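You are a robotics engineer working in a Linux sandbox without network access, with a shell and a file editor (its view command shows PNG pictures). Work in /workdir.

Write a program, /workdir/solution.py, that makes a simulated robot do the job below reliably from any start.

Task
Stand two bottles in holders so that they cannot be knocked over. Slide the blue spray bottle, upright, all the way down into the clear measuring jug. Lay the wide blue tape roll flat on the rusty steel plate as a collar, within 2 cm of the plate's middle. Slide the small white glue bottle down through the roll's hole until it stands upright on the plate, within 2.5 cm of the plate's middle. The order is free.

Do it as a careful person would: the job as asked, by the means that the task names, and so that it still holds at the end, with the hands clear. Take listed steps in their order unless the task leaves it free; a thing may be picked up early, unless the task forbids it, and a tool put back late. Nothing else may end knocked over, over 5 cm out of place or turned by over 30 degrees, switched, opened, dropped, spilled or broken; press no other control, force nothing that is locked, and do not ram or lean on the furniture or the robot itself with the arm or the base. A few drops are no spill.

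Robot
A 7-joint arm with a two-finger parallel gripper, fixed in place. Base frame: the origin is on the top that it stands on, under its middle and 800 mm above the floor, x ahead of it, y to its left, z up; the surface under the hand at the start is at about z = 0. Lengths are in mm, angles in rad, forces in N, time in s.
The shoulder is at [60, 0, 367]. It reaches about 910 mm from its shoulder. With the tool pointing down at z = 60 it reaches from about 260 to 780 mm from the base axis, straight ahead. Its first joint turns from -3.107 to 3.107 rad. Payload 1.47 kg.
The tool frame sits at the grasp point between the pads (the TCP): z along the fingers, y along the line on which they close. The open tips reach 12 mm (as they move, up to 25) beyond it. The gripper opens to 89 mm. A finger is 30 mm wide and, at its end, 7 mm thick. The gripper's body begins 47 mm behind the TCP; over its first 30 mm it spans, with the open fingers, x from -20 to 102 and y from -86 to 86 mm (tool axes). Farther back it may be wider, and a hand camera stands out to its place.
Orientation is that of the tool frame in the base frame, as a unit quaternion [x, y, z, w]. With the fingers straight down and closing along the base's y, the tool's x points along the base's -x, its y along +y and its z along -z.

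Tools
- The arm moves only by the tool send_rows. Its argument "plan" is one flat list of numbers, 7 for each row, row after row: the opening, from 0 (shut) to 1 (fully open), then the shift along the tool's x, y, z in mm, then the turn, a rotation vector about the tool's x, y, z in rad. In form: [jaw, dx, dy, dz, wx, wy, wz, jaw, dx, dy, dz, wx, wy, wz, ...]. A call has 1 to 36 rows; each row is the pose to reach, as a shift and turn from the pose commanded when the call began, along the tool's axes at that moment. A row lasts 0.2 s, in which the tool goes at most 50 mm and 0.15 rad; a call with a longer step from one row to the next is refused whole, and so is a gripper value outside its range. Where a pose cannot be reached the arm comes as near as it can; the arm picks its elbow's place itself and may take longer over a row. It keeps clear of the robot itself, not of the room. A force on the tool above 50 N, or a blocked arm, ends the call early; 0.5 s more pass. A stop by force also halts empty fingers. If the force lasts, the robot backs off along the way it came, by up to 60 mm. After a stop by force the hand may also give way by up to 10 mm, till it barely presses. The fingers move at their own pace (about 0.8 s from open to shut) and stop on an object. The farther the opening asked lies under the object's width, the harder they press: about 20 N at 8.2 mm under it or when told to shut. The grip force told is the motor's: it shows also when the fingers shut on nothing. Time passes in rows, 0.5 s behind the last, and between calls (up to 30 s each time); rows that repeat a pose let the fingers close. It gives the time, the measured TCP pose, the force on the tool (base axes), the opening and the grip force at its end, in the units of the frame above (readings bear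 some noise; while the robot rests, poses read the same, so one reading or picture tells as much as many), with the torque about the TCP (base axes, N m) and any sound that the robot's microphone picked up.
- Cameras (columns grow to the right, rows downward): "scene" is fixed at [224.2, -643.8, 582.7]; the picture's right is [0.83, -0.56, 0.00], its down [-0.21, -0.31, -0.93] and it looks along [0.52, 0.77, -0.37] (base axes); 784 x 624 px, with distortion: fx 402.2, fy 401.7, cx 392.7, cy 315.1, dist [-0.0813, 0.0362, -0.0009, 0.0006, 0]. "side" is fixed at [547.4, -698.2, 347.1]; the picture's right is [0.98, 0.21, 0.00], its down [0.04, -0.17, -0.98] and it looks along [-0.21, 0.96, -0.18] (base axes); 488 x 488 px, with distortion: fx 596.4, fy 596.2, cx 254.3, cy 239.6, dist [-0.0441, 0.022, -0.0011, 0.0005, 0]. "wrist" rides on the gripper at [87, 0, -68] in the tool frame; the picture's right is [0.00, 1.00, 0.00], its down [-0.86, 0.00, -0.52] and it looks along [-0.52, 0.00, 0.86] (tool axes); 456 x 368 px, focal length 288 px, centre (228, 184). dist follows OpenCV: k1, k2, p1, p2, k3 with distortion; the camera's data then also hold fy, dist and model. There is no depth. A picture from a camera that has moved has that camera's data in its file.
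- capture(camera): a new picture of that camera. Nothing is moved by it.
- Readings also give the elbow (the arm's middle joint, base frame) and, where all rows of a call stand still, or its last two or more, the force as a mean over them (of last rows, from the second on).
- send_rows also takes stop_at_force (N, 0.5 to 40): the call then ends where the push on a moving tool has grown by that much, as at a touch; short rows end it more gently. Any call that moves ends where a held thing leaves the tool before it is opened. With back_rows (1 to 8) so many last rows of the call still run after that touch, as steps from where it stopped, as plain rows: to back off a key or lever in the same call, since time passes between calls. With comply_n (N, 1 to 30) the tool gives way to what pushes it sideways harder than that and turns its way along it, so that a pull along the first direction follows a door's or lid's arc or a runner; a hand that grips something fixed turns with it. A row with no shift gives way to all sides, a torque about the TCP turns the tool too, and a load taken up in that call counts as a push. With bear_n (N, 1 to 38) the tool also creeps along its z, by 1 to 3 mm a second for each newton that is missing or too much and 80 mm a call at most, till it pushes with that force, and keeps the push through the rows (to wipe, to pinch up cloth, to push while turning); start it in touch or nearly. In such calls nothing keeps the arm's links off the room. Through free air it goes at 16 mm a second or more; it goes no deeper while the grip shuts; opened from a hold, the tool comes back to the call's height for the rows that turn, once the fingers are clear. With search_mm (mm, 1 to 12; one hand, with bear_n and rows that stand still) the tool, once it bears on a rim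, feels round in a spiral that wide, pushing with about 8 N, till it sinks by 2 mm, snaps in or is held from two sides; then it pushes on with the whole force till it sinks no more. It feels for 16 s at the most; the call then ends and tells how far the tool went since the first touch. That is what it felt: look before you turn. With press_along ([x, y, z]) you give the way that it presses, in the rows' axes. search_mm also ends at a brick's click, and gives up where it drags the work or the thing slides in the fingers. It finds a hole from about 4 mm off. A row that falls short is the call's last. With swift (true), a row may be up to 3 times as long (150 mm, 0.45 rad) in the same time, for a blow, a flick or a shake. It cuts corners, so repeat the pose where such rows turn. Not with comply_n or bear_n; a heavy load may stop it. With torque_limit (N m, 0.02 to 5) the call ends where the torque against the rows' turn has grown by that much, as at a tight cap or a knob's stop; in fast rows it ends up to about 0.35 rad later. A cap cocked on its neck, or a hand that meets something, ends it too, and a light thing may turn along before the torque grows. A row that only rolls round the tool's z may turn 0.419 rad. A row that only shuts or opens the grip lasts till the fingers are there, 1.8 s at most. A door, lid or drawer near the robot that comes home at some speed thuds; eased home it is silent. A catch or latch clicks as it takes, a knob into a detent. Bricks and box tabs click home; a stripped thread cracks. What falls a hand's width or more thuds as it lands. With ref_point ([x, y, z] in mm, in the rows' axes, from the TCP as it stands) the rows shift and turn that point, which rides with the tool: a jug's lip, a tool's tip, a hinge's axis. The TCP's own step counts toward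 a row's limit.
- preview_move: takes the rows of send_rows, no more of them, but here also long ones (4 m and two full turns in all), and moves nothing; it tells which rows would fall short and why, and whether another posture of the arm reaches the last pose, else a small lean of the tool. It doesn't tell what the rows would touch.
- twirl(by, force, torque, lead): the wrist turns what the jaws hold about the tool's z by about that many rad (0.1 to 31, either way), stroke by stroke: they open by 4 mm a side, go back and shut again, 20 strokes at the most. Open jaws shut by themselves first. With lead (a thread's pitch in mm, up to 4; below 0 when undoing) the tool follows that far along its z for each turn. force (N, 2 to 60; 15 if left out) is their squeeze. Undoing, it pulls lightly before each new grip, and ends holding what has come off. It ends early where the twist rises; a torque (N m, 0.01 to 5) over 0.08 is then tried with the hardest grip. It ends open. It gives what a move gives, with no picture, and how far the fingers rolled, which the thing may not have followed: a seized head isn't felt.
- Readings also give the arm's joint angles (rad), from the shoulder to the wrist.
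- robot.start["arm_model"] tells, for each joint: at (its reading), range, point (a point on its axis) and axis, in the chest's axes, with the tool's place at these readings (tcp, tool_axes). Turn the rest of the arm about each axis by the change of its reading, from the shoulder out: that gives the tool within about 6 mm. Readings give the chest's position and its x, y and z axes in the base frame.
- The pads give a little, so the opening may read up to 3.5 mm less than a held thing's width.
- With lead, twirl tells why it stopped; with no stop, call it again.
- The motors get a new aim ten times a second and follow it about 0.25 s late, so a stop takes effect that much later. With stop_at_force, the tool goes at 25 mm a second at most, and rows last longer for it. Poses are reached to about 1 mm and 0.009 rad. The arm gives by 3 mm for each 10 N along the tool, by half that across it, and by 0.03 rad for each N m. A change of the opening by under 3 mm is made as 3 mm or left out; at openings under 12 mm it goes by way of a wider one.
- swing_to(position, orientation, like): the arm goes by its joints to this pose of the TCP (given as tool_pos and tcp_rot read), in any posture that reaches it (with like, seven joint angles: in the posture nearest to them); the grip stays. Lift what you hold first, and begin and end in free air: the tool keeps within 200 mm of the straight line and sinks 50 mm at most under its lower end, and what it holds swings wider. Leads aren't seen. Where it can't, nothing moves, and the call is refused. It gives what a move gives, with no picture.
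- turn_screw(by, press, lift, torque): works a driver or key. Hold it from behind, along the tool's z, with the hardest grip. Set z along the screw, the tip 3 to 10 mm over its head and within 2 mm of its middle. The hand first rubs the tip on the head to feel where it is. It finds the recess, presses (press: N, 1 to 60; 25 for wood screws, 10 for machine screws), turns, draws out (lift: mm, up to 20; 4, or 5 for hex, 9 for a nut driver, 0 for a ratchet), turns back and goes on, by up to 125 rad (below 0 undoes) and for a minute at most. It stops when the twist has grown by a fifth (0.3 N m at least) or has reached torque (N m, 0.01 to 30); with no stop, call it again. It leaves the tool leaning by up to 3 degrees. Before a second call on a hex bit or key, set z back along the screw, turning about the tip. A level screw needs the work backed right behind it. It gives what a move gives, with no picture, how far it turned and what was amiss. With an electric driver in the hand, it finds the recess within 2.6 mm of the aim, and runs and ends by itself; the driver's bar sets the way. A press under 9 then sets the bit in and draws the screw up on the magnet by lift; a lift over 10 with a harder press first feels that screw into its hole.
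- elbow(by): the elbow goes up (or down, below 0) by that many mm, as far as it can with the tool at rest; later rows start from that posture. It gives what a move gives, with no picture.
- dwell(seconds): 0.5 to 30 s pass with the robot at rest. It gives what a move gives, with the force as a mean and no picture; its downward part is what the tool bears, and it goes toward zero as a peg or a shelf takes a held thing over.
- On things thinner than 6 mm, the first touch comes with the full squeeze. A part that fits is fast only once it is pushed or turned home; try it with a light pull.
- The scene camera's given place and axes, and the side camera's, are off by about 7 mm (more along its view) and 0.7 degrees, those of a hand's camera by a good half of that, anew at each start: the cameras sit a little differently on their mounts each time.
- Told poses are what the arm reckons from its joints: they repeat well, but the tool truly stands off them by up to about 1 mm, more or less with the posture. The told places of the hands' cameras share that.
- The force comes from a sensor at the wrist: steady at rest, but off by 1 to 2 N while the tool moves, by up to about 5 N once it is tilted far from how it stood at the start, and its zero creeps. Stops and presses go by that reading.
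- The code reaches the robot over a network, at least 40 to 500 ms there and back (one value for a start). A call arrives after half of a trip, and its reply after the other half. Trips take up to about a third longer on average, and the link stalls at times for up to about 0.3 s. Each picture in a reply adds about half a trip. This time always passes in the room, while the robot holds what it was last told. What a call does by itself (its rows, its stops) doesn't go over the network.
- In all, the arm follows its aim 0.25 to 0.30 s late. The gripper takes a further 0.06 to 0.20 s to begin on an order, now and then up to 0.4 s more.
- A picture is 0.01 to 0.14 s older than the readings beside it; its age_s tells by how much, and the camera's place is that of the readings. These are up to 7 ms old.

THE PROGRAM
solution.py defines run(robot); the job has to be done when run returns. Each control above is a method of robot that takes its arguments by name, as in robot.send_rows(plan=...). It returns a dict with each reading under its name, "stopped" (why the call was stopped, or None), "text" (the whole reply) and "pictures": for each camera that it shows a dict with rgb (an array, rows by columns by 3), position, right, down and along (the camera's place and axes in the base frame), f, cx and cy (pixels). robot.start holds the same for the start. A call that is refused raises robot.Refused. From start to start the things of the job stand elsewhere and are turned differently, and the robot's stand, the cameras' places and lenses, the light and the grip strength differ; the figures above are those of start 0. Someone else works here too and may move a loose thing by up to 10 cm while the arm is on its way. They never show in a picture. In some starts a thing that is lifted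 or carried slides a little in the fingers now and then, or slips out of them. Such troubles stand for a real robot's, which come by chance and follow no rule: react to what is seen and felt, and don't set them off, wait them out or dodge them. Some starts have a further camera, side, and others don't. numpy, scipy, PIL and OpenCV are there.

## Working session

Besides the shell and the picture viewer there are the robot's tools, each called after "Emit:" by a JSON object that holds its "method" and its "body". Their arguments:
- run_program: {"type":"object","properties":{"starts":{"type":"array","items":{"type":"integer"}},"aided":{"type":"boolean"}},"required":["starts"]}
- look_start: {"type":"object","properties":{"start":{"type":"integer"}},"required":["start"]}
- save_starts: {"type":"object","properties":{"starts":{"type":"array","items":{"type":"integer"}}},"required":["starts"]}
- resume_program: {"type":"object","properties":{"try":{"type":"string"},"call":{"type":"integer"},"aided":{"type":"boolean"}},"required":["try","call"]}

Start 0 reads:
t: 0.0
tool_pos: [292.4, 260.5, 234.6]
tcp_rot: [-0.001, 1.0, -0.002, 0.001]
ft_force: [0.0, 0.0, 0.0]
wrist_torque: [0.0, 0.0, 0.0]
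grip_width: 88.8
grip_force: 0.0
joint angles: [0.745, -0.269, 0.099, 2.606, 0.031, 0.805, -2.325]
elbow: [36.0, -15.0, 663.1]
chest position: [-0.1, -0.1, 367.0]
chest axes: [[1.0, 0.0002, 0.0], [-0.0002, 1.0, 0.0], [0.0, 0.0, 1.0]]
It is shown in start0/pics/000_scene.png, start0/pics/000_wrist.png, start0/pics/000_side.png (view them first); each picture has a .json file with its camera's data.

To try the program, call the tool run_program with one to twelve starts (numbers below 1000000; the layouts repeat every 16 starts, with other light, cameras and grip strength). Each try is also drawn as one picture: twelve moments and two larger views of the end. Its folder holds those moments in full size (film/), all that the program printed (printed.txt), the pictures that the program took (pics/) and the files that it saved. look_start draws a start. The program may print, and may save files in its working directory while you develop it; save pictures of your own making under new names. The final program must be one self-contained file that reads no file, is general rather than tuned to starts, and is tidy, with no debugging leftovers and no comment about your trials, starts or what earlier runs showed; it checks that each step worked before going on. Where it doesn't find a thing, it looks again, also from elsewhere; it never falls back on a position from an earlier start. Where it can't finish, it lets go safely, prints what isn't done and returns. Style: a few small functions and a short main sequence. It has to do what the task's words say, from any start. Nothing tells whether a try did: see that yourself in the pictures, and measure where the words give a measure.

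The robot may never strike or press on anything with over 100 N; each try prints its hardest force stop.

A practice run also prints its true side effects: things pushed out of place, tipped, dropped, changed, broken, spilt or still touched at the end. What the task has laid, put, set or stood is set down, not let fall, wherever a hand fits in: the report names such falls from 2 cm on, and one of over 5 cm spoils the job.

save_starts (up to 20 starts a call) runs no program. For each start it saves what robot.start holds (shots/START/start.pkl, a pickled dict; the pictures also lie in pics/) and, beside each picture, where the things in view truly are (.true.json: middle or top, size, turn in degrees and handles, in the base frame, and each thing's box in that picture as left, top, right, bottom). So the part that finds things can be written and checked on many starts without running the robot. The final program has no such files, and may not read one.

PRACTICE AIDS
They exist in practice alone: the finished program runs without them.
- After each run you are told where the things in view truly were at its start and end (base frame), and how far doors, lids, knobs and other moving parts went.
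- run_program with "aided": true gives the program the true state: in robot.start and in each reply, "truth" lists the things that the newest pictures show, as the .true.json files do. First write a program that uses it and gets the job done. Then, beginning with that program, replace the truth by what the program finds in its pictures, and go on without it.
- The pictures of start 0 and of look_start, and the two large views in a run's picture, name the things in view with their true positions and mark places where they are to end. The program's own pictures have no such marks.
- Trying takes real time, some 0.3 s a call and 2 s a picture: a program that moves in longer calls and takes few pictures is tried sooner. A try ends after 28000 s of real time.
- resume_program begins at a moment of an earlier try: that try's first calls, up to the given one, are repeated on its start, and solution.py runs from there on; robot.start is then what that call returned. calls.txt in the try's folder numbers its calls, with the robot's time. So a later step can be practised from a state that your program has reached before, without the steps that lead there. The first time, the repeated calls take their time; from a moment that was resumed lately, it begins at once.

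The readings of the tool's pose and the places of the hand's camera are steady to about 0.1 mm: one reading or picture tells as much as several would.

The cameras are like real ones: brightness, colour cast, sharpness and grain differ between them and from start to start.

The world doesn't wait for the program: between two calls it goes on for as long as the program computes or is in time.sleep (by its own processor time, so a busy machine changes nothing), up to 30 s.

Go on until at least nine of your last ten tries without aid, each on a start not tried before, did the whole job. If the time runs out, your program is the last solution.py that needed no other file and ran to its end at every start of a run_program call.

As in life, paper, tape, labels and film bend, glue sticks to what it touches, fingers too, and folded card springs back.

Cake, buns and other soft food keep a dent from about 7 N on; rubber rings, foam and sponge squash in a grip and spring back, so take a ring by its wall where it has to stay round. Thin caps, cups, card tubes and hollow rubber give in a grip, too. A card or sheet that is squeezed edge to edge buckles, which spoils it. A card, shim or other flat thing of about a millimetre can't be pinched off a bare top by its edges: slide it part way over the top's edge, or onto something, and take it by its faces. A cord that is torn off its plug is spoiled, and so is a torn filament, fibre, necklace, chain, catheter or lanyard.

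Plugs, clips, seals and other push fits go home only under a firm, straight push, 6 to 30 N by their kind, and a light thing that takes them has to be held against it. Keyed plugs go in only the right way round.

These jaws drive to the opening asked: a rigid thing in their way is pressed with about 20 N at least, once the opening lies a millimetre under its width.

```bash
cd /workdir; ls -laR . | head -50; for f in start0/pics/*.json; do echo $f; cat $f; echo; done; nproc; free -g; python3 -c "import cv2, scipy, numpy; print(cv2.__version__, scipy.__version__, numpy.__version__)"
```

```text
.:
total 16
drwxr-xr-x  4 agent agent 4096 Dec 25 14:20 .
drwxr-xr-x 22 root  root  4096 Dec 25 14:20 ..
drwxr-xr-x  2 agent agent 4096 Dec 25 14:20 pics
drwxr-xr-x  3 agent agent 4096 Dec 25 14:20 start0

./pics:
total 8
drwxr-xr-x 2 agent agent 4096 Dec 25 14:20 .
drwxr-xr-x 4 agent agent 4096 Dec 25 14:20 ..

./start0:
total 12
drwxr-xr-x 3 agent agent 4096 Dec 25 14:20 .
drwxr-xr-x 4 agent agent 4096 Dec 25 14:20 ..
drwxr-xr-x 2 agent agent 4096 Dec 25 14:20 pics

./start0/pics:
total 1444
drwxr-xr-x 2 agent agent   4096 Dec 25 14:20 .
drwxr-xr-x 3 agent agent   4096 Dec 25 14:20 ..
-rw-r--r-- 1 agent agent    273 Jan  1  1970 000_scene.json
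-rw-r--r-- 1 agent agent 820471 Jan  1  1970 000_scene.png
-rw-r--r-- 1 agent agent    270 Jan  1  1970 000_side.json
-rw-r--r-- 1 agent agent 363567 Jan  1  1970 000_side.png
-rw-r--r-- 1 agent agent    192 Jan  1  1970 000_wrist.json
-rw-r--r-- 1 agent agent 268116 Jan  1  1970 000_wrist.png
start0/pics/000_scene.json
{"position": [224.2, -643.8, 582.7], "right": [0.8265, -0.563, 0.0], "down": [-0.2094, -0.3075, -0.9282], "along": [0.5225, 0.7672, -0.372], "f": 402.2, "cx": 392.7, "cy": 315.1, "fy": 401.7, "dist": [-0.0813, 0.0362, -0.0009, 0.0006, 0], "model": "radial", "age_s": 0.023}
start0/pics/000_side.json
{"position": [547.4, -698.2, 347.1], "right": [0.977, 0.2133, 0.0], "down": [0.0375, -0.1718, -0.9844], "along": [-0.21, 0.9618, -0.1758], "f": 596.4, "cx": 254.3, "cy": 239.6, "fy": 596.2, "dist": [-0.0441, 0.022, -0.0011, 0.0005, 0], "model": "radial", "age_s": 0.051}
start0/pics/000_wrist.json
{"position": [205.6, 260.8, 300.7], "right": [-0.002, 1.0, -0.0037], "down": [0.8543, 0.0037, 0.5198], "along": [0.5198, -0.0021, -0.8543], "f": 288.4, "cx": 228.0, "cy": 184.0, "age_s": 0.05}
2
               total        used        free      shared  buff/cache   available
Mem:               3           0           3           0           0           3
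Swap:              0           0           0
4.12.0 1.16.1 2.3.5
```

View /workdir/start0/pics/000_scene.png

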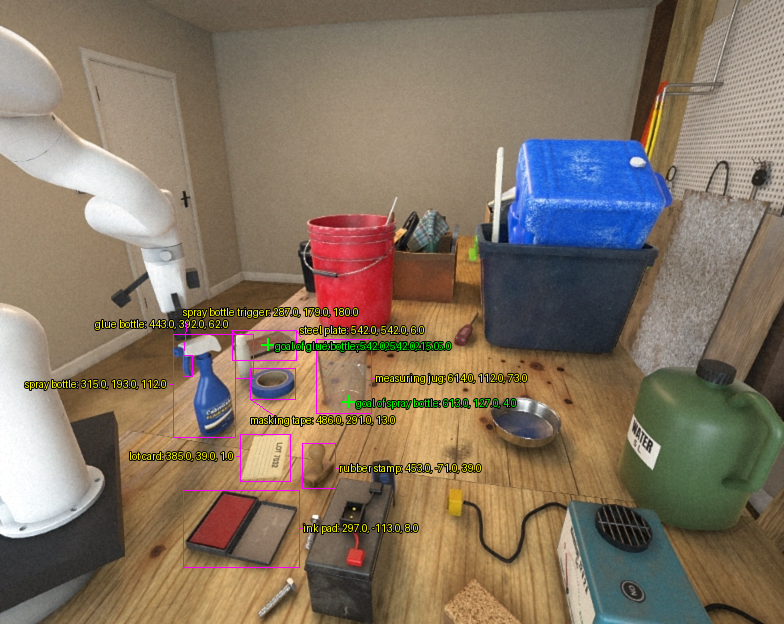

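View /workdir/start0/pics/000_wrist.png

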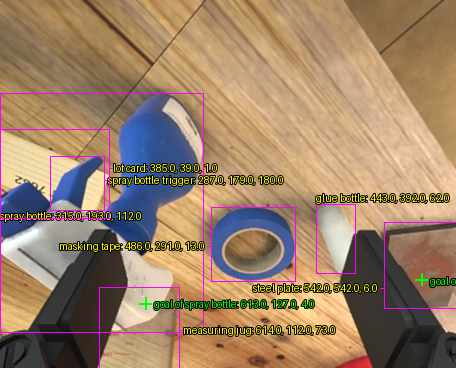

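View /workdir/start0/pics/000_side.png

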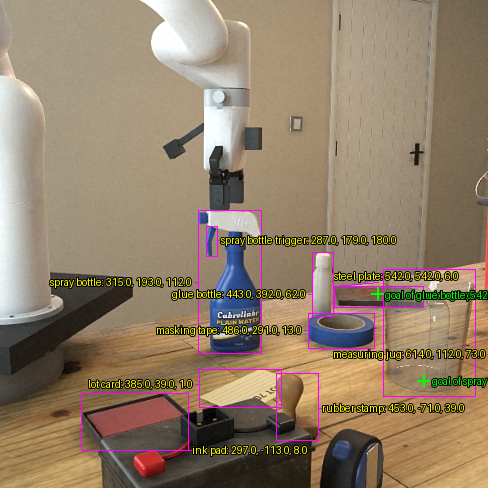

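Emit:
{"method": "save_starts", "body": {"starts": [0,1,2,3,4,5,6,7,8,9,10,11,12,13,14,15]}}

```text
shots/0: start.pkl, pics/000_scene.true.json, pics/000_wrist.true.json, pics/000_side.true.json
shots/1: start.pkl, pics/000_scene.true.json, pics/000_wrist.true.json, pics/000_side.true.json
shots/2: start.pkl, pics/000_scene.true.json, pics/000_wrist.true.json, pics/000_side.true.json
shots/3: start.pkl, pics/000_scene.true.json, pics/000_wrist.true.json, pics/000_side.true.json
shots/4: start.pkl, pics/000_scene.true.json, pics/000_wrist.true.json, pics/000_side.true.json
shots/5: start.pkl, pics/000_scene.true.json, pics/000_wrist.true.json, pics/000_side.true.json
shots/6: start.pkl, pics/000_scene.true.json, pics/000_wrist.true.json, pics/000_side.true.json
shots/7: start.pkl, pics/000_scene.true.json, pics/000_wrist.true.json, pics/000_side.true.json
shots/8: start.pkl, pics/000_scene.true.json, pics/000_wrist.true.json, pics/000_side.true.json
shots/9: start.pkl, pics/000_scene.true.json, pics/000_wrist.true.json, pics/000_side.true.json
shots/10: start.pkl, pics/000_scene.true.json, pics/000_wrist.true.json, pics/000_side.true.json
shots/11: start.pkl, pics/000_scene.true.json, pics/000_wrist.true.json, pics/000_side.true.json
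shots/12: start.pkl, pics/000_scene.true.json, pics/000_wrist.true.json, pics/000_side.true.json
shots/13: start.pkl, pics/000_scene.true.json, pics/000_wrist.true.json, pics/000_side.true.json
shots/14: start.pkl, pics/000_scene.true.json, pics/000_wrist.true.json, pics/000_side.true.json
shots/15: start.pkl, pics/000_scene.true.json, pics/000_wrist.true.json, pics/000_side.true.json
```

```bash
cd /workdir; ls -R shots/0; for f in shots/0/pics/*.true.json; do echo $f; cat $f; echo; done; python3 -c "
import pickle
d=pickle.load(open('shots/0/start.pkl','rb'))
for k,v in d.items():
    if k=='pictures':
        for c,p in v.items(): print(c,{a:(b if a!='rgb' else b.shape) for a,b in p.items()})
    else: print(k,v)
"
```

```text
shots/0:
pics
start.pkl

shots/0/pics:
000_scene.json
000_scene.png
000_scene.true.json
000_side.json
000_side.png
000_side.true.json
000_wrist.json
000_wrist.png
000_wrist.true.json
shots/0/pics/000_scene.true.json
{"time_s": 0.0, "things": [{"name": "spray bottle", "centre": [315.0, 193.0, 112.0], "size": [99.0, 52.0, 225.0], "yaw": 27.0, "tilt": 0, "foot_top_z": [0.0, 225.0], "box": [173, 334, 235, 437]}, {"name": "measuring jug", "centre": [614.0, 112.0, 73.0], "size": [173.0, 120.0, 145.0], "yaw": -85.0, "tilt": 0, "foot_top_z": [0.0, 145.0], "handles": [[622.0, 32.0, 80.0]], "box": [316, 339, 371, 413]}, {"name": "masking tape", "centre": [486.0, 291.0, 13.0], "size": [112.0, 112.0, 25.0], "yaw": -53.0, "tilt": 0, "foot_top_z": [0.0, 25.0], "box": [250, 368, 295, 399]}, {"name": "steel plate", "centre": [542.0, 542.0, 6.0], "size": [170.0, 110.0, 12.0], "yaw": -170.0, "tilt": 0, "foot_top_z": [0.0, 12.0], "box": [232, 330, 296, 360]}, {"name": "glue bottle", "centre": [443.0, 392.0, 62.0], "size": [36.0, 36.0, 124.0], "yaw": 155.0, "tilt":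 0, "foot_top_z": [0.0, 124.0], "box": [235, 334, 253, 378]}, {"name": "spray bottle trigger", "centre": [287.0, 179.0, 180.0], "handles": [[281.0, 176.0, 175.0]], "moves": "turns", "axis": [0.45, -0.89, 0.0], "pivot": [291.0, 181.0, 203.0], "now": -0.0, "shut_open": [0.0, 20.0], "box": [183, 355, 192, 376]}, {"name": "lot card", "centre": [385.0, 39.0, 1.0], "size": [127.0, 76.0, 2.0], "yaw": -118.0, "tilt": 0, "foot_top_z": [0.0, 2.0], "box": [240, 434, 290, 481]}, {"name": "rubber stamp", "centre": [453.0, -71.0, 39.0], "size": [62.0, 32.0, 78.0], "yaw": -157.0, "tilt": 0, "foot_top_z": [0.0, 78.0], "handles": [[453.0, -71.0, 61.0]], "box": [302, 443, 335, 488]}, {"name": "ink pad", "centre": [297.0, -113.0, 8.0], "size": [110.0, 144.0, 16.0], "yaw": -135.0, "tilt": 0, "foot_top_z": [0.0, 16.0], "box": [183, 490, 299, 567]}]}
shots/0/pics/000_side.true.json
{"time_s": 0.0, "things": [{"name": "spray bottle", "centre": [315.0, 193.0, 112.0], "size": [99.0, 52.0, 225.0], "yaw": 27.0, "tilt": 0, "foot_top_z": [0.0, 225.0], "box": [198, 210, 261, 353]}, {"name": "measuring jug", "centre": [614.0, 112.0, 73.0], "size": [173.0, 120.0, 145.0], "yaw": -85.0, "tilt": 0, "foot_top_z": [0.0, 145.0], "handles": [[622.0, 32.0, 80.0]], "box": [383, 269, 475, 396]}, {"name": "masking tape", "centre": [486.0, 291.0, 13.0], "size": [112.0, 112.0, 25.0], "yaw": -53.0, "tilt": 0, "foot_top_z": [0.0, 25.0], "box": [308, 313, 374, 348]}, {"name": "steel plate", "centre": [542.0, 542.0, 6.0], "size": [170.0, 110.0, 12.0], "yaw": -170.0, "tilt": 0, "foot_top_z": [0.0, 12.0], "box": [334, 286, 423, 307]}, {"name": "glue bottle", "centre": [443.0, 392.0, 62.0], "size": [36.0, 36.0, 124.0], "yaw": 155.0, "tilt": 0, "foot_top_z": [0.0, 124.0], "box": [312, 252, 333, 316]}, {"name": "spray bottle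 trigger", "centre": [287.0, 179.0, 180.0], "handles": [[281.0, 176.0, 175.0]], "moves": "turns", "axis": [0.45, -0.89, 0.0], "pivot": [291.0, 181.0, 203.0], "now": -0.0, "shut_open": [0.0, 20.0], "box": [206, 226, 217, 256]}, {"name": "lot card", "centre": [385.0, 39.0, 1.0], "size": [127.0, 76.0, 2.0], "yaw": -118.0, "tilt": 0, "foot_top_z": [0.0, 2.0], "box": [199, 369, 281, 407]}, {"name": "rubber stamp", "centre": [453.0, -71.0, 39.0], "size": [62.0, 32.0, 78.0], "yaw": -157.0, "tilt": 0, "foot_top_z": [0.0, 78.0], "handles": [[453.0, -71.0, 61.0]], "box": [276, 373, 318, 440]}, {"name": "ink pad", "centre": [297.0, -113.0, 8.0], "size": [110.0, 144.0, 16.0], "yaw": -135.0, "tilt": 0, "foot_top_z": [0.0, 16.0], "box": [81, 393, 188, 450]}]}
shots/0/pics/000_wrist.true.json
{"time_s": 0.0, "things": [{"name": "spray bottle", "centre": [315.0, 193.0, 112.0], "size": [99.0, 52.0, 225.0], "yaw": 27.0, "tilt": 0, "foot_top_z": [0.0, 225.0], "box": [0, 93, 203, 332]}, {"name": "measuring jug", "centre": [614.0, 112.0, 73.0], "size": [173.0, 120.0, 145.0], "yaw": -85.0, "tilt": 0, "foot_top_z": [0.0, 145.0], "handles": [[622.0, 32.0, 80.0]], "box": [99, 287, 179, 368]}, {"name": "masking tape", "centre": [486.0, 291.0, 13.0], "size": [112.0, 112.0, 25.0], "yaw": -53.0, "tilt": 0, "foot_top_z": [0.0, 25.0], "box": [211, 207, 295, 281]}, {"name": "steel plate", "centre": [542.0, 542.0, 6.0], "size": [170.0, 110.0, 12.0], "yaw": -170.0, "tilt": 0, "foot_top_z": [0.0, 12.0], "box": [384, 222, 456, 308]}, {"name": "glue bottle", "centre": [443.0, 392.0, 62.0], "size": [36.0, 36.0, 124.0], "yaw": 155.0, "tilt": 0, "foot_top_z": [0.0, 124.0], "box": [316, 204, 355, 273]}, {"name": "spray bottle trigger", "centre": [287.0, 179.0, 180.0], "handles": [[281.0, 176.0, 175.0]], "moves":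 "turns", "axis": [0.45, -0.89, 0.0], "pivot": [291.0, 181.0, 203.0], "now": -0.0, "shut_open": [0.0, 20.0], "box": [50, 156, 104, 210]}, {"name": "lot card", "centre": [385.0, 39.0, 1.0], "size": [127.0, 76.0, 2.0], "yaw": -118.0, "tilt": 0, "foot_top_z": [0.0, 2.0], "box": [0, 129, 109, 218]}, {"name": "rubber stamp", "centre": [453.0, -71.0, 39.0], "size": [62.0, 32.0, 78.0], "yaw": -157.0, "tilt": 0, "foot_top_z": [0.0, 78.0], "handles": [[453.0, -71.0, 61.0]]}, {"name": "ink pad", "centre": [297.0, -113.0, 8.0], "size": [110.0, 144.0, 16.0], "yaw": -135.0, "tilt": 0, "foot_top_z": [0.0, 16.0]}]}
stopped None
text t: 0.0
tool_pos: [292.4, 260.5, 234.6]
tcp_rot: [-0.001, 1.0, -0.002, 0.001]
ft_force: [0.0, 0.0, 0.0]
wrist_torque: [0.0, 0.0, 0.0]
grip_width: 88.8
grip_force: 0.0
joint angles: [0.745, -0.269, 0.099, 2.606, 0.031, 0.805, -2.325]
elbow: [36.0, -15.0, 663.1]
chest position: [-0.1, -0.1, 367.0]
chest axes: [[1.0, 0.0002, 0.0], [-0.0002, 1.0, 0.0], [0.0, 0.0, 1.0]]
t 0.0
tool_pos [292.4, 260.5, 234.6]
tcp_rot [-0.001, 1.0, -0.002, 0.001]
ft_force [0.0, 0.0, 0.0]
wrist_torque [0.0, 0.0, 0.0]
grip_width 88.8
grip_force 0.0
joint angles [0.745, -0.269, 0.099, 2.606, 0.031, 0.805, -2.325]
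elbow [36.0, -15.0, 663.1]
chest position [-0.1, -0.1, 367.0]
chest axes [[1.0, 0.0002, 0.0], [-0.0002, 1.0, 0.0], [0.0, 0.0, 1.0]]
scene {'position': array([ 224.2, -643.8,  582.7]), 'right': array([ 0.8265, -0.563 ,  0.    ]), 'down': array([-0.2094, -0.3075, -0.9282]), 'along': array([ 0.5225,  0.7672, -0.372 ]), 'f': 402.2, 'cx': 392.7, 'cy': 315.1, 'fy': 401.7, 'dist': array([-0.0813,  0.0362, -0.0009,  0.0006,  0.    ]), 'model': 'radial', 'age_s': 0.023, 'rgb': (624, 784, 3)}
wrist {'position': array([205.6, 260.8, 300.7]), 'right': array([-0.002 ,  1.    , -0.0037]), 'down': array([0.8543, 0.0037, 0.5198]), 'along': array([ 0.5198, -0.0021, -0.8543]), 'f': 288.4, 'cx': 228.0, 'cy': 184.0, 'age_s': 0.05, 'rgb': (368, 456, 3)}
side {'position': array([ 547.4, -698.2,  347.1]), 'right': array([0.977 , 0.2133, 0.    ]), 'down': array([ 0.0375, -0.1718, -0.9844]), 'along': array([-0.21  ,  0.9618, -0.1758]), 'f': 596.4, 'cx': 254.3, 'cy': 239.6, 'fy': 596.2, 'dist': array([-0.0441,  0.022 , -0.0011,  0.0005,  0.    ]), 'model': 'radial', 'age_s': 0.051, 'rgb': (488, 488, 3)}
arm_model {'at': [0.74438, -0.26965, 0.09966, 2.6063, 0.03124, 0.80442, -2.32425], 'range': [[-3.05433, 3.05433], [-2.02458, 2.05949], [-3.05433, 3.05433], [-0.05236, 3.15905], [-3.05433, 3.05433], [-1.65806, 3.10669], [-3.05433, 3.05433]], 'point': [[60.0, 0.0, 0.0], [60.0, 0.0, 0.0], [2.6, -52.9, 282.5], [36.1, -14.9, 296.4], [240.0, 205.6, 114.5], [240.0, 205.6, 114.5], [292.2, 260.8, 17.4]], 'axis': [[0.0, 0.0, 1.0], [-0.6775, 0.7355, 0.0], [-0.1959, -0.1805, 0.9639], [-0.7447, 0.6669, -0.0265], [0.4939, 0.524, -0.6939], [-0.7303, 0.6831, -0.004], [0.0026, -0.0031, -1.0]], 'slides': [False, False, False, False, False, False, False], 'tcp': [292.6, 260.3, -132.4], 'tool_axes': [[-1.0, -0.0015,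 -0.0026], [-0.0015, 1.0, -0.0031], [0.0026, -0.0031, -1.0]]}
```

```bash
cd /workdir; cat > summ.py <<'E'
import pickle, json, sys, glob, numpy as np
for s in map(int,sys.argv[1:]):
    d=pickle.load(open(f'shots/{s}/start.pkl','rb'))
    print('==',s,d['tool_pos'],d['tcp_rot'],d['joint angles'],d['chest position'],[ (c,p['rgb'].shape[:2],round(p['f'])) for c,p in d['pictures'].items()], d['pictures']['scene']['position'])
    th={}
    for f in glob.glob(f'shots/{s}/pics/*.true.json'):
        for t in json.load(open(f))['things']: th[t['name']]=t
    for n,t in th.items():
        if 'size' in t: print('   ',n,t['centre'],t['size'],t['yaw'],t['tilt'],t['foot_top_z'],t.get('handles',''), 'r=%d'%np.hypot(*t['centre'][:2]))
E
python3 summ.py $(seq 0 15)
```

```text
== 0 [292.4, 260.5, 234.6] [-0.001, 1.0, -0.002, 0.001] [0.745, -0.269, 0.099, 2.606, 0.031, 0.805, -2.325] [-0.1, -0.1, 367.0] [('scene', (624, 784), 402), ('wrist', (368, 456), 288), ('side', (488, 488), 596)] [ 224.2 -643.8  582.7]
    spray bottle [315.0, 193.0, 112.0] [99.0, 52.0, 225.0] 27.0 0 [0.0, 225.0]  r=369
    measuring jug [614.0, 112.0, 73.0] [173.0, 120.0, 145.0] -85.0 0 [0.0, 145.0] [[622.0, 32.0, 80.0]] r=624
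    masking tape [486.0, 291.0, 13.0] [112.0, 112.0, 25.0] -53.0 0 [0.0, 25.0]  r=566
    steel plate [542.0, 542.0, 6.0] [170.0, 110.0, 12.0] -170.0 0 [0.0, 12.0]  r=766
    glue bottle [443.0, 392.0, 62.0] [36.0, 36.0, 124.0] 155.0 0 [0.0, 124.0]  r=591
    lot card [385.0, 39.0, 1.0] [127.0, 76.0, 2.0] -118.0 0 [0.0, 2.0]  r=386
    rubber stamp [453.0, -71.0, 39.0] [62.0, 32.0, 78.0] -157.0 0 [0.0, 78.0] [[453.0, -71.0, 61.0]] r=458
    ink pad [297.0, -113.0, 8.0] [110.0, 144.0, 16.0] -135.0 0 [0.0, 16.0]  r=317
== 1 [263.8, 295.0, 284.5] [-0.001, 1.0, 0.0, 0.0] [0.86, -0.326, 0.101, 2.498, 0.038, 0.97, -2.208] [-0.1, -0.0, 367.1] [('scene', (624, 784), 335), ('wrist', (368, 456), 288), ('side', (488, 488), 589)] [ 403.5 -644.8  580.5]
    spray bottle [246.0, 149.0, 112.0] [99.0, 52.0, 225.0] -9.0 0 [0.0, 225.0]  r=287
    measuring jug [648.0, 34.0, 73.0] [173.0, 120.0, 145.0] -79.0 0 [0.0, 145.0] [[663.0, -45.0, 80.0]] r=648
    masking tape [821.0, 203.0, 13.0] [112.0, 112.0, 25.0] 11.0 0 [0.0, 25.0]  r=845
    steel plate [596.0, 441.0, 6.0] [170.0, 110.0, 12.0] 113.0 0 [0.0, 12.0]  r=741
    glue bottle [327.0, 233.0, 62.0] [36.0, 36.0, 124.0] -125.0 0 [0.0, 124.0]  r=401
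    lot card [385.0, 39.0, 1.0] [127.0, 76.0, 2.0] -118.0 0 [0.0, 2.0]  r=386
== 2 [459.9, -53.4, 315.0] [0.0, 1.0, 0.0, 0.0] [-1.658, -0.904, 1.203, 2.227, 0.836, 1.417, 2.328] [0.0, -0.0, 367.1] [('scene', (624, 784), 392), ('wrist', (368, 456), 288), ('side', (488, 488), 416)] [221.9 494.9 737.7]
    spray bottle [286.0, 246.0, 112.0] [99.0, 52.0, 225.0] 28.0 0 [0.0, 225.0]  r=377
    measuring jug [739.0, 176.0, 73.0] [173.0, 120.0, 145.0] -109.0 0 [0.0, 145.0] [[713.0, 100.0, 80.0]] r=759
    masking tape [493.0, 255.0, 13.0] [112.0, 112.0, 25.0] -137.0 0 [0.0, 25.0]  r=555
    steel plate [603.0, 398.0, 6.0] [170.0, 110.0, 12.0] -18.0 0 [0.0, 12.0]  r=722
    glue bottle [400.0, 429.0, 62.0] [36.0, 36.0, 124.0] 72.0 0 [0.0, 124.0]  r=586
    rubber stamp [417.0, -106.0, 39.0] [62.0, 32.0, 78.0] -157.0 0 [0.0, 78.0] [[417.0, -106.0, 61.0]] r=430
    tape measure [495.0, -212.0, 33.0] [72.0, 32.0, 67.0] -115.0 1 [0.0, 67.0]  r=538
    lot card [350.0, 4.0, 1.0] [127.0, 76.0, 2.0] -118.0 0 [0.0, 2.0]  r=350
    bolt [265.0, -293.0, 9.0] [58.0, 20.0, 17.0] -165.0 0 [0.0, 17.0]  r=395
    motorcycle battery [382.0, -311.0, 61.0] [150.0, 86.0, 122.0] -135.0 0 [0.0, 122.0]  r=492
    ink pad [261.0, -148.0, 8.0] [110.0, 144.0, 16.0] -135.0 0 [0.0, 16.0]  r=300
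    yellow charging connector [579.0, -310.0, 17.0] [28.0, 26.0, 34.0] -135.0 0 [0.0, 34.0]  r=656
== 3 [439.7, 171.6, 309.6] [0.001, 1.0, 0.0, -0.001] [1.264, -0.225, -0.796, 2.257, -0.183, 1.051, -2.567] [-0.1, -0.0, 367.0] [('scene', (624, 784), 311), ('wrist', (368, 456), 288), ('side', (488, 488), 523)] [220.  645.8 738.8]
    spray bottle [272.0, 137.0, 112.0] [99.0, 52.0, 225.0] -72.0 0 [0.0, 225.0]  r=304
    measuring jug [434.0, 91.0, 73.0] [173.0, 120.0, 145.0] -139.0 0 [0.0, 145.0] [[374.0, 38.0, 80.0]] r=443
    masking tape [799.0, 188.0, 13.0] [112.0, 112.0, 25.0] 166.0 0 [0.0, 25.0]  r=820
    steel plate [474.0, 356.0, 6.0] [170.0, 110.0, 12.0] -144.0 0 [0.0, 12.0]  r=592
    glue bottle [385.0, 421.0, 62.0] [36.0, 36.0, 124.0] 40.0 0 [0.0, 124.0]  r=570
    lot card [315.0, -32.0, 1.0] [127.0, 76.0, 2.0] -118.0 0 [0.0, 2.0]  r=316
    rubber stamp [382.0, -141.0, 39.0] [62.0, 32.0, 78.0] -157.0 0 [0.0, 78.0] [[382.0, -141.0, 61.0]] r=407
== 4 [291.8, 356.0, 325.6] [0.0, 1.0, 0.0, 0.0] [0.888, -0.145, 0.101, 2.203, 0.017, 1.082, -2.162] [0.2, -0.0, 367.0] [('scene', (624, 784), 315), ('wrist', (368, 456), 288), ('side', (488, 488), 321)] [  50.7 -492.9  581.8]
    spray bottle [218.0, 179.0, 112.0] [99.0, 52.0, 225.0] -152.0 0 [0.0, 225.0]  r=282
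    measuring jug [675.0, 99.0, 73.0] [173.0, 120.0, 145.0] -70.0 0 [0.0, 145.0] [[702.0, 23.0, 80.0]] r=682
    masking tape [808.0, 361.0, 13.0] [112.0, 112.0, 25.0] -7.0 0 [0.0, 25.0]  r=884
    steel plate [649.0, 573.0, 6.0] [170.0, 110.0, 12.0] -46.0 0 [0.0, 12.0]  r=865
    glue bottle [469.0, 564.0, 62.0] [36.0, 36.0, 124.0] 140.0 0 [0.0, 124.0]  r=733
    lot card [385.0, 110.0, 1.0] [127.0, 76.0, 2.0] -118.0 0 [0.0, 2.0]  r=400
== 5 [491.5, -209.0, 265.7] [0.0, 1.0, 0.0, 0.0] [-0.403, 0.101, -0.049, 2.105, 0.005, 0.935, 2.688] [0.0, -0.1, 367.0] [('scene', (624, 784), 348), ('wrist', (368, 456), 288), ('side', (488, 488), 386)] [ 54.9 644.8 581.8]
    spray bottle [268.0, 2.0, 112.0] [99.0, 52.0, 225.0] 123.0 0 [0.0, 225.0]  r=268
    measuring jug [585.0, -477.0, 73.0] [173.0, 120.0, 145.0] 14.0 0 [0.0, 145.0] [[663.0, -457.0, 80.0]] r=754
    masking tape [549.0, -293.0, 13.0] [112.0, 112.0, 25.0] 41.0 0 [0.0, 25.0]  r=622
    steel plate [744.0, 45.0, 6.0] [170.0, 110.0, 12.0] -78.0 0 [0.0, 12.0]  r=745
    glue bottle [564.0, -81.0, 62.0] [36.0, 36.0, 124.0] 0.0 0 [0.0, 124.0]  r=569
    lot card [300.0, -195.0, 1.0] [127.0, 76.0, 2.0] -163.0 0 [0.0, 2.0]  r=357
    rubber stamp [270.0, -320.0, 39.0] [62.0, 32.0, 78.0] 158.0 0 [0.0, 78.0] [[270.0, -320.0, 61.0]] r=418
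    tape measure [250.0, -450.0, 33.0] [72.0, 32.0, 67.0] -160.0 1 [0.0, 67.0]  r=514
    ink pad [130.0, -240.0, 8.0] [110.0, 144.0, 16.0] 180.0 0 [0.0, 16.0]  r=272
== 6 [320.6, 230.0, 271.7] [0.001, 1.0, 0.001, 0.0] [0.735, -0.346, -0.01, 2.555, -0.003, 0.93, -2.414] [0.1, -0.2, 367.1] [('scene', (624, 784), 420), ('wrist', (368, 456), 288), ('side', (488, 488), 580)] [221.8 498.  738.1]
    spray bottle [496.0, 352.0, 112.0] [99.0, 52.0, 225.0] 71.0 0 [0.0, 225.0]  r=608
    measuring jug [235.0, 152.0, 73.0] [173.0, 120.0, 145.0] -133.0 0 [0.0, 145.0] [[180.0, 93.0, 80.0]] r=279
    masking tape [249.0, -57.0, 13.0] [112.0, 112.0, 25.0] 106.0 0 [0.0, 25.0]  r=255
    steel plate [539.0, 198.0, 6.0] [170.0, 110.0, 12.0] -131.0 0 [0.0, 12.0]  r=574
    glue bottle [233.0, 333.0, 62.0] [36.0, 36.0, 124.0] -156.0 0 [0.0, 124.0]  r=406
    perforated steel strip [500.0, -149.0, 227.0] [19.0, 4.0, 472.0] 133.0 21 [7.0, 448.0]  r=521
    lot card [39.0, 392.0, 1.0] [127.0, 76.0, 2.0] 152.0 0 [0.0, 2.0]  r=393
== 7 [73.6, 456.8, 296.5] [0.001, 1.0, 0.0, 0.0] [1.424, -0.009, 0.117, 2.142, 0.002, 1.009, -1.6] [-0.1, -0.1, 367.0] [('scene', (624, 784), 302), ('wrist', (368, 456), 288), ('side', (488, 488), 471)] [398.  646.2 738.8]
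    spray bottle [351.0, 308.0, 112.0] [99.0, 52.0, 225.0] -155.0 0 [0.0, 225.0]  r=466
    measuring jug [620.0, 41.0, 73.0] [173.0, 120.0, 145.0] 133.0 0 [0.0, 145.0] [[565.0, 100.0, 80.0]] r=621
    masking tape [672.0, 321.0, 13.0] [112.0, 112.0, 25.0] -1.0 0 [0.0, 25.0]  r=744
    steel plate [588.0, 648.0, 6.0] [170.0, 110.0, 12.0] 41.0 0 [0.0, 12.0]  r=875
    glue bottle [336.0, 467.0, 62.0] [36.0, 36.0, 124.0] 42.0 0 [0.0, 124.0]  r=575
== 8 [386.0, -66.2, 275.9] [0.0, 1.0, 0.0, -0.001] [-1.225, -0.698, 0.937, 2.555, 0.609, 1.131, 2.431] [-0.1, -0.1, 367.0] [('scene', (624, 784), 321), ('wrist', (368, 456), 288), ('side', (488, 488), 642)] [ 55.7 498.5 580.1]
    spray bottle [406.0, 484.0, 112.0] [99.0, 52.0, 225.0] -64.0 0 [0.0, 225.0]  r=631
    measuring jug [236.0, 241.0, 73.0] [173.0, 120.0, 145.0] 60.0 0 [0.0, 145.0] [[275.0, 311.0, 80.0]] r=337
    masking tape [466.0, 179.0, 13.0] [112.0, 112.0, 25.0] -15.0 0 [0.0, 25.0]  r=499
    steel plate [734.0, 115.0, 6.0] [170.0, 110.0, 12.0] 125.0 0 [0.0, 12.0]  r=742
    glue bottle [412.0, 352.0, 62.0] [36.0, 36.0, 124.0] 169.0 0 [0.0, 124.0]  r=541
    red pail [585.0, -123.0, 180.0] [294.0, 312.0, 361.0] 135.0 0 [0.0, 361.0]  r=597
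    big screwdriver [268.0, -399.0, 14.0] [42.0, 27.0, 270.0] -147.0 90 [0.0, 27.0]  r=480
== 9 [457.1, -72.1, 329.4] [-0.001, 1.0, 0.0, -0.001] [-1.721, -0.932, 1.175, 2.196, 0.838, 1.475, 2.269] [0.1, -0.0, 367.1] [('scene', (624, 784), 356), ('wrist', (368, 456), 288), ('side', (488, 488), 415)] [224.4 497.5 739.4]
    spray bottle [217.0, 179.0, 112.0] [99.0, 52.0, 225.0] -73.0 0 [0.0, 225.0]  r=281
    measuring jug [636.0, 119.0, 73.0] [173.0, 120.0, 145.0] 73.0 0 [0.0, 145.0] [[660.0, 196.0, 80.0]] r=647
    masking tape [706.0, 396.0, 13.0] [112.0, 112.0, 25.0] 22.0 0 [0.0, 25.0]  r=809
    steel plate [539.0, 552.0, 6.0] [170.0, 110.0, 12.0] 157.0 0 [0.0, 12.0]  r=771
    glue bottle [484.0, 327.0, 62.0] [36.0, 36.0, 124.0] -53.0 0 [0.0, 124.0]  r=584
    rubber stamp [453.0, -71.0, 39.0] [62.0, 32.0, 78.0] -157.0 0 [0.0, 78.0] [[453.0, -71.0, 61.0]] r=458
    tape measure [530.0, -177.0, 33.0] [72.0, 32.0, 67.0] -115.0 1 [0.0, 67.0]  r=558
    motorcycle battery [417.0, -276.0, 61.0] [150.0, 86.0, 122.0] -135.0 0 [0.0, 122.0]  r=500
    bolt [301.0, -258.0, 9.0] [58.0, 20.0, 17.0] -165.0 0 [0.0, 17.0]  r=396
    lot card [385.0, 39.0, 1.0] [127.0, 76.0, 2.0] -118.0 0 [0.0, 2.0]  r=386
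    ink pad [297.0, -113.0, 8.0] [110.0, 144.0, 16.0] -135.0 0 [0.0, 16.0]  r=317
    yellow charging connector [614.0, -274.0, 17.0] [28.0, 26.0, 34.0] -135.0 0 [0.0, 34.0]  r=672
== 10 [217.6, 423.1, 245.5] [0.0, 1.0, 0.0, 0.0] [1.117, 0.045, 0.098, 2.238, -0.005, 0.859, -1.922] [0.0, 0.0, 366.8] [('scene', (624, 784), 316), ('wrist', (368, 456), 288), ('side', (488, 488), 515)] [398.7 495.6 579. ]
    spray bottle [271.0, 269.0, 112.0] [99.0, 52.0, 225.0] -41.0 0 [0.0, 225.0]  r=381
    measuring jug [637.0, -20.0, 73.0] [173.0, 120.0, 145.0] -46.0 0 [0.0, 145.0] [[693.0, -78.0, 80.0]] r=637
    masking tape [744.0, 252.0, 13.0] [112.0, 112.0, 25.0] 55.0 0 [0.0, 25.0]  r=785
    steel plate [599.0, 475.0, 6.0] [170.0, 110.0, 12.0] 29.0 0 [0.0, 12.0]  r=764
    glue bottle [496.0, 325.0, 62.0] [36.0, 36.0, 124.0] 79.0 0 [0.0, 124.0]  r=592
== 11 [491.9, 207.6, 283.9] [0.0, 1.0, 0.0, 0.0] [0.166, 0.08, 0.288, 2.079, -0.028, 0.986, -2.674] [0.1, 0.0, 366.9] [('scene', (624, 784), 325), ('wrist', (368, 456), 288), ('side', (488, 488), 503)] [ 55.  499.9 739.3]
    spray bottle [209.0, 299.0, 112.0] [99.0, 52.0, 225.0] 93.0 0 [0.0, 225.0]  r=364
    measuring jug [413.0, 114.0, 73.0] [173.0, 120.0, 145.0] -5.0 0 [0.0, 145.0] [[493.0, 107.0, 80.0]] r=428
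    masking tape [671.0, 180.0, 13.0] [112.0, 112.0, 25.0] -133.0 0 [0.0, 25.0]  r=694
    steel plate [525.0, 656.0, 6.0] [170.0, 110.0, 12.0] 40.0 0 [0.0, 12.0]  r=840
    glue bottle [414.0, 315.0, 62.0] [36.0, 36.0, 124.0] 1.0 0 [0.0, 124.0]  r=520
    perforated steel strip [786.0, 429.0, 227.0] [19.0, 4.0, 472.0] -137.0 21 [7.0, 448.0]  r=895
    red pail [759.0, 514.0, 180.0] [294.0, 312.0, 361.0] -135.0 0 [0.0, 361.0]  r=916
    lot card [244.0, -32.0, 1.0] [127.0, 76.0, 2.0] -118.0 0 [0.0, 2.0]  r=246
    flat file [861.0, 459.0, 198.0] [25.0, 25.0, 385.0] -137.0 6 [5.0, 391.0]  r=975
== 12 [464.1, 263.5, 258.7] [0.0, 1.0, 0.0, -0.001] [0.161, 0.131, 0.429, 2.101, -0.068, 0.923, -2.515] [0.1, -0.1, 367.1] [('scene', (624, 784), 333), ('wrist', (368, 456), 288), ('side', (488, 488), 532)] [ 54.8 496.3 580.3]
    spray bottle [439.0, 219.0, 112.0] [99.0, 52.0, 225.0] 117.0 0 [0.0, 225.0]  r=490
    measuring jug [678.0, -20.0, 73.0] [173.0, 120.0, 145.0] 64.0 0 [0.0, 145.0] [[713.0, 52.0, 80.0]] r=678
    masking tape [787.0, 219.0, 13.0] [112.0, 112.0, 25.0] -25.0 0 [0.0, 25.0]  r=816
    steel plate [549.0, 472.0, 6.0] [170.0, 110.0, 12.0] -49.0 0 [0.0, 12.0]  r=724
    glue bottle [380.0, 508.0, 62.0] [36.0, 36.0, 124.0] -162.0 0 [0.0, 124.0]  r=634
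    lot card [385.0, 39.0, 1.0] [127.0, 76.0, 2.0] -118.0 0 [0.0, 2.0]  r=386
    rubber stamp [453.0, -71.0, 39.0] [62.0, 32.0, 78.0] -157.0 0 [0.0, 78.0] [[453.0, -71.0, 61.0]] r=458
== 13 [206.7, 292.8, 282.1] [-0.001, 1.0, 0.0, 0.0] [0.988, -0.438, 0.112, 2.595, 0.056, 0.984, -2.084] [-0.0, -0.1, 367.0] [('scene', (624, 784), 371), ('wrist', (368, 456), 288), ('side', (488, 488), 540)] [ 52.4 644.3 580.4]
    spray bottle [368.0, 348.0, 112.0] [99.0, 52.0, 225.0] 3.0 0 [0.0, 225.0]  r=506
    measuring jug [563.0, 153.0, 73.0] [173.0, 120.0, 145.0] 164.0 0 [0.0, 145.0] [[486.0, 174.0, 80.0]] r=583
    masking tape [689.0, 320.0, 13.0] [112.0, 112.0, 25.0] -7.0 0 [0.0, 25.0]  r=759
    steel plate [520.0, 426.0, 6.0] [170.0, 110.0, 12.0] -57.0 0 [0.0, 12.0]  r=672
    glue bottle [260.0, 454.0, 62.0] [36.0, 36.0, 124.0] -15.0 0 [0.0, 124.0]  r=523
    lot card [350.0, 74.0, 1.0] [127.0, 76.0, 2.0] -118.0 0 [0.0, 2.0]  r=357
== 14 [371.4, 153.3, 339.0] [0.0, 1.0, 0.0, 0.0] [0.998, -0.482, -0.471, 2.414, -0.23, 1.175, -2.478] [0.1, 0.1, 367.0] [('scene', (624, 784), 367), ('wrist', (368, 456), 288), ('side', (488, 488), 500)] [ 54.1 648.  738.9]
    spray bottle [176.0, 227.0, 112.0] [99.0, 52.0, 225.0] -28.0 0 [0.0, 225.0]  r=287
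    measuring jug [743.0, 71.0, 73.0] [173.0, 120.0, 145.0] -68.0 0 [0.0, 145.0] [[773.0, -4.0, 80.0]] r=746
    masking tape [747.0, 398.0, 13.0] [112.0, 112.0, 25.0] -174.0 0 [0.0, 25.0]  r=846
    steel plate [551.0, 589.0, 6.0] [170.0, 110.0, 12.0] 147.0 0 [0.0, 12.0]  r=806
    glue bottle [510.0, 347.0, 62.0] [36.0, 36.0, 124.0] -75.0 0 [0.0, 124.0]  r=616
    lot card [385.0, 39.0, 1.0] [127.0, 76.0, 2.0] -118.0 0 [0.0, 2.0]  r=386
    rubber stamp [453.0, -71.0, 39.0] [62.0, 32.0, 78.0] -157.0 0 [0.0, 78.0] [[453.0, -71.0, 61.0]] r=458
    ink pad [297.0, -113.0, 8.0] [110.0, 144.0, 16.0] -135.0 0 [0.0, 16.0]  r=317
== 15 [475.2, 187.3, 245.4] [0.0, 1.0, 0.0, 0.001] [0.173, 0.058, 0.251, 2.225, -0.019, 0.86, -2.704] [-0.1, 0.1, 366.9] [('scene', (624, 784), 381), ('wrist', (368, 456), 288), ('side', (488, 488), 577)] [399.1 645.9 738.7]
    spray bottle [440.0, 352.0, 112.0] [99.0, 52.0, 225.0] -57.0 0 [0.0, 225.0]  r=563
    measuring jug [722.0, 144.0, 73.0] [173.0, 120.0, 145.0] -162.0 0 [0.0, 145.0] [[646.0, 119.0, 80.0]] r=736
    masking tape [608.0, 294.0, 13.0] [112.0, 112.0, 25.0] 28.0 0 [0.0, 25.0]  r=675
    steel plate [627.0, 521.0, 6.0] [170.0, 110.0, 12.0] 45.0 0 [0.0, 12.0]  r=815
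    glue bottle [459.0, 564.0, 62.0] [36.0, 36.0, 124.0] 74.0 0 [0.0, 124.0]  r=727
    lot card [421.0, 74.0, 1.0] [127.0, 76.0, 2.0] -118.0 0 [0.0, 2.0]  r=427
    rubber stamp [488.0, -35.0, 39.0] [62.0, 32.0, 78.0] -157.0 0 [0.0, 78.0] [[488.0, -35.0, 61.0]] r=489
    ink pad [332.0, -78.0, 8.0] [110.0, 144.0, 16.0] -135.0 0 [0.0, 16.0]  r=341
    tape measure [566.0, -141.0, 33.0] [72.0, 32.0, 67.0] -115.0 1 [0.0, 67.0]  r=583
    bolt [421.0, -152.0, 9.0] [58.0, 20.0, 17.0] -130.0 0 [0.0, 17.0]  r=447
```

```bash
cd /workdir; cat > mont.py <<'E'
import sys, cv2, numpy as np
out=sys.argv[1]; cols=int(sys.argv[2]); w=int(sys.argv[3]); fs=sys.argv[4:]
ims=[]
for f in fs:
    im=cv2.imread(f)
    if im is None: continue
    im=cv2.resize(im,(w,int(im.shape[0]*w/im.shape[1])),interpolation=cv2.INTER_AREA if w<im.shape[1] else cv2.INTER_CUBIC)
    cv2.putText(im,f[-34:],(4,14),0,0.45,(0,255,255),1); ims.append(im)
h=max(i.shape[0] for i in ims)
rows=(len(ims)+cols-1)//cols
M=np.zeros((rows*h,cols*w,3),np.uint8)
for k,i in enumerate(ims): M[k//cols*h:k//cols*h+i.shape[0],k%cols*w:(k%cols+1)*w]=i
cv2.imwrite(out,M)
E
mkdir -p v; python3 mont.py v/a.png 2 784 shots/{1,2,3,4}/pics/000_scene.png;  python3 mont.py v/b.png 2 784 shots/{5,6,7,8}/pics/000_scene.png; python3 mont.py v/c.png 4 440 shots/{0..15}/pics/000_wrist.png
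```

```text
(no output)
```

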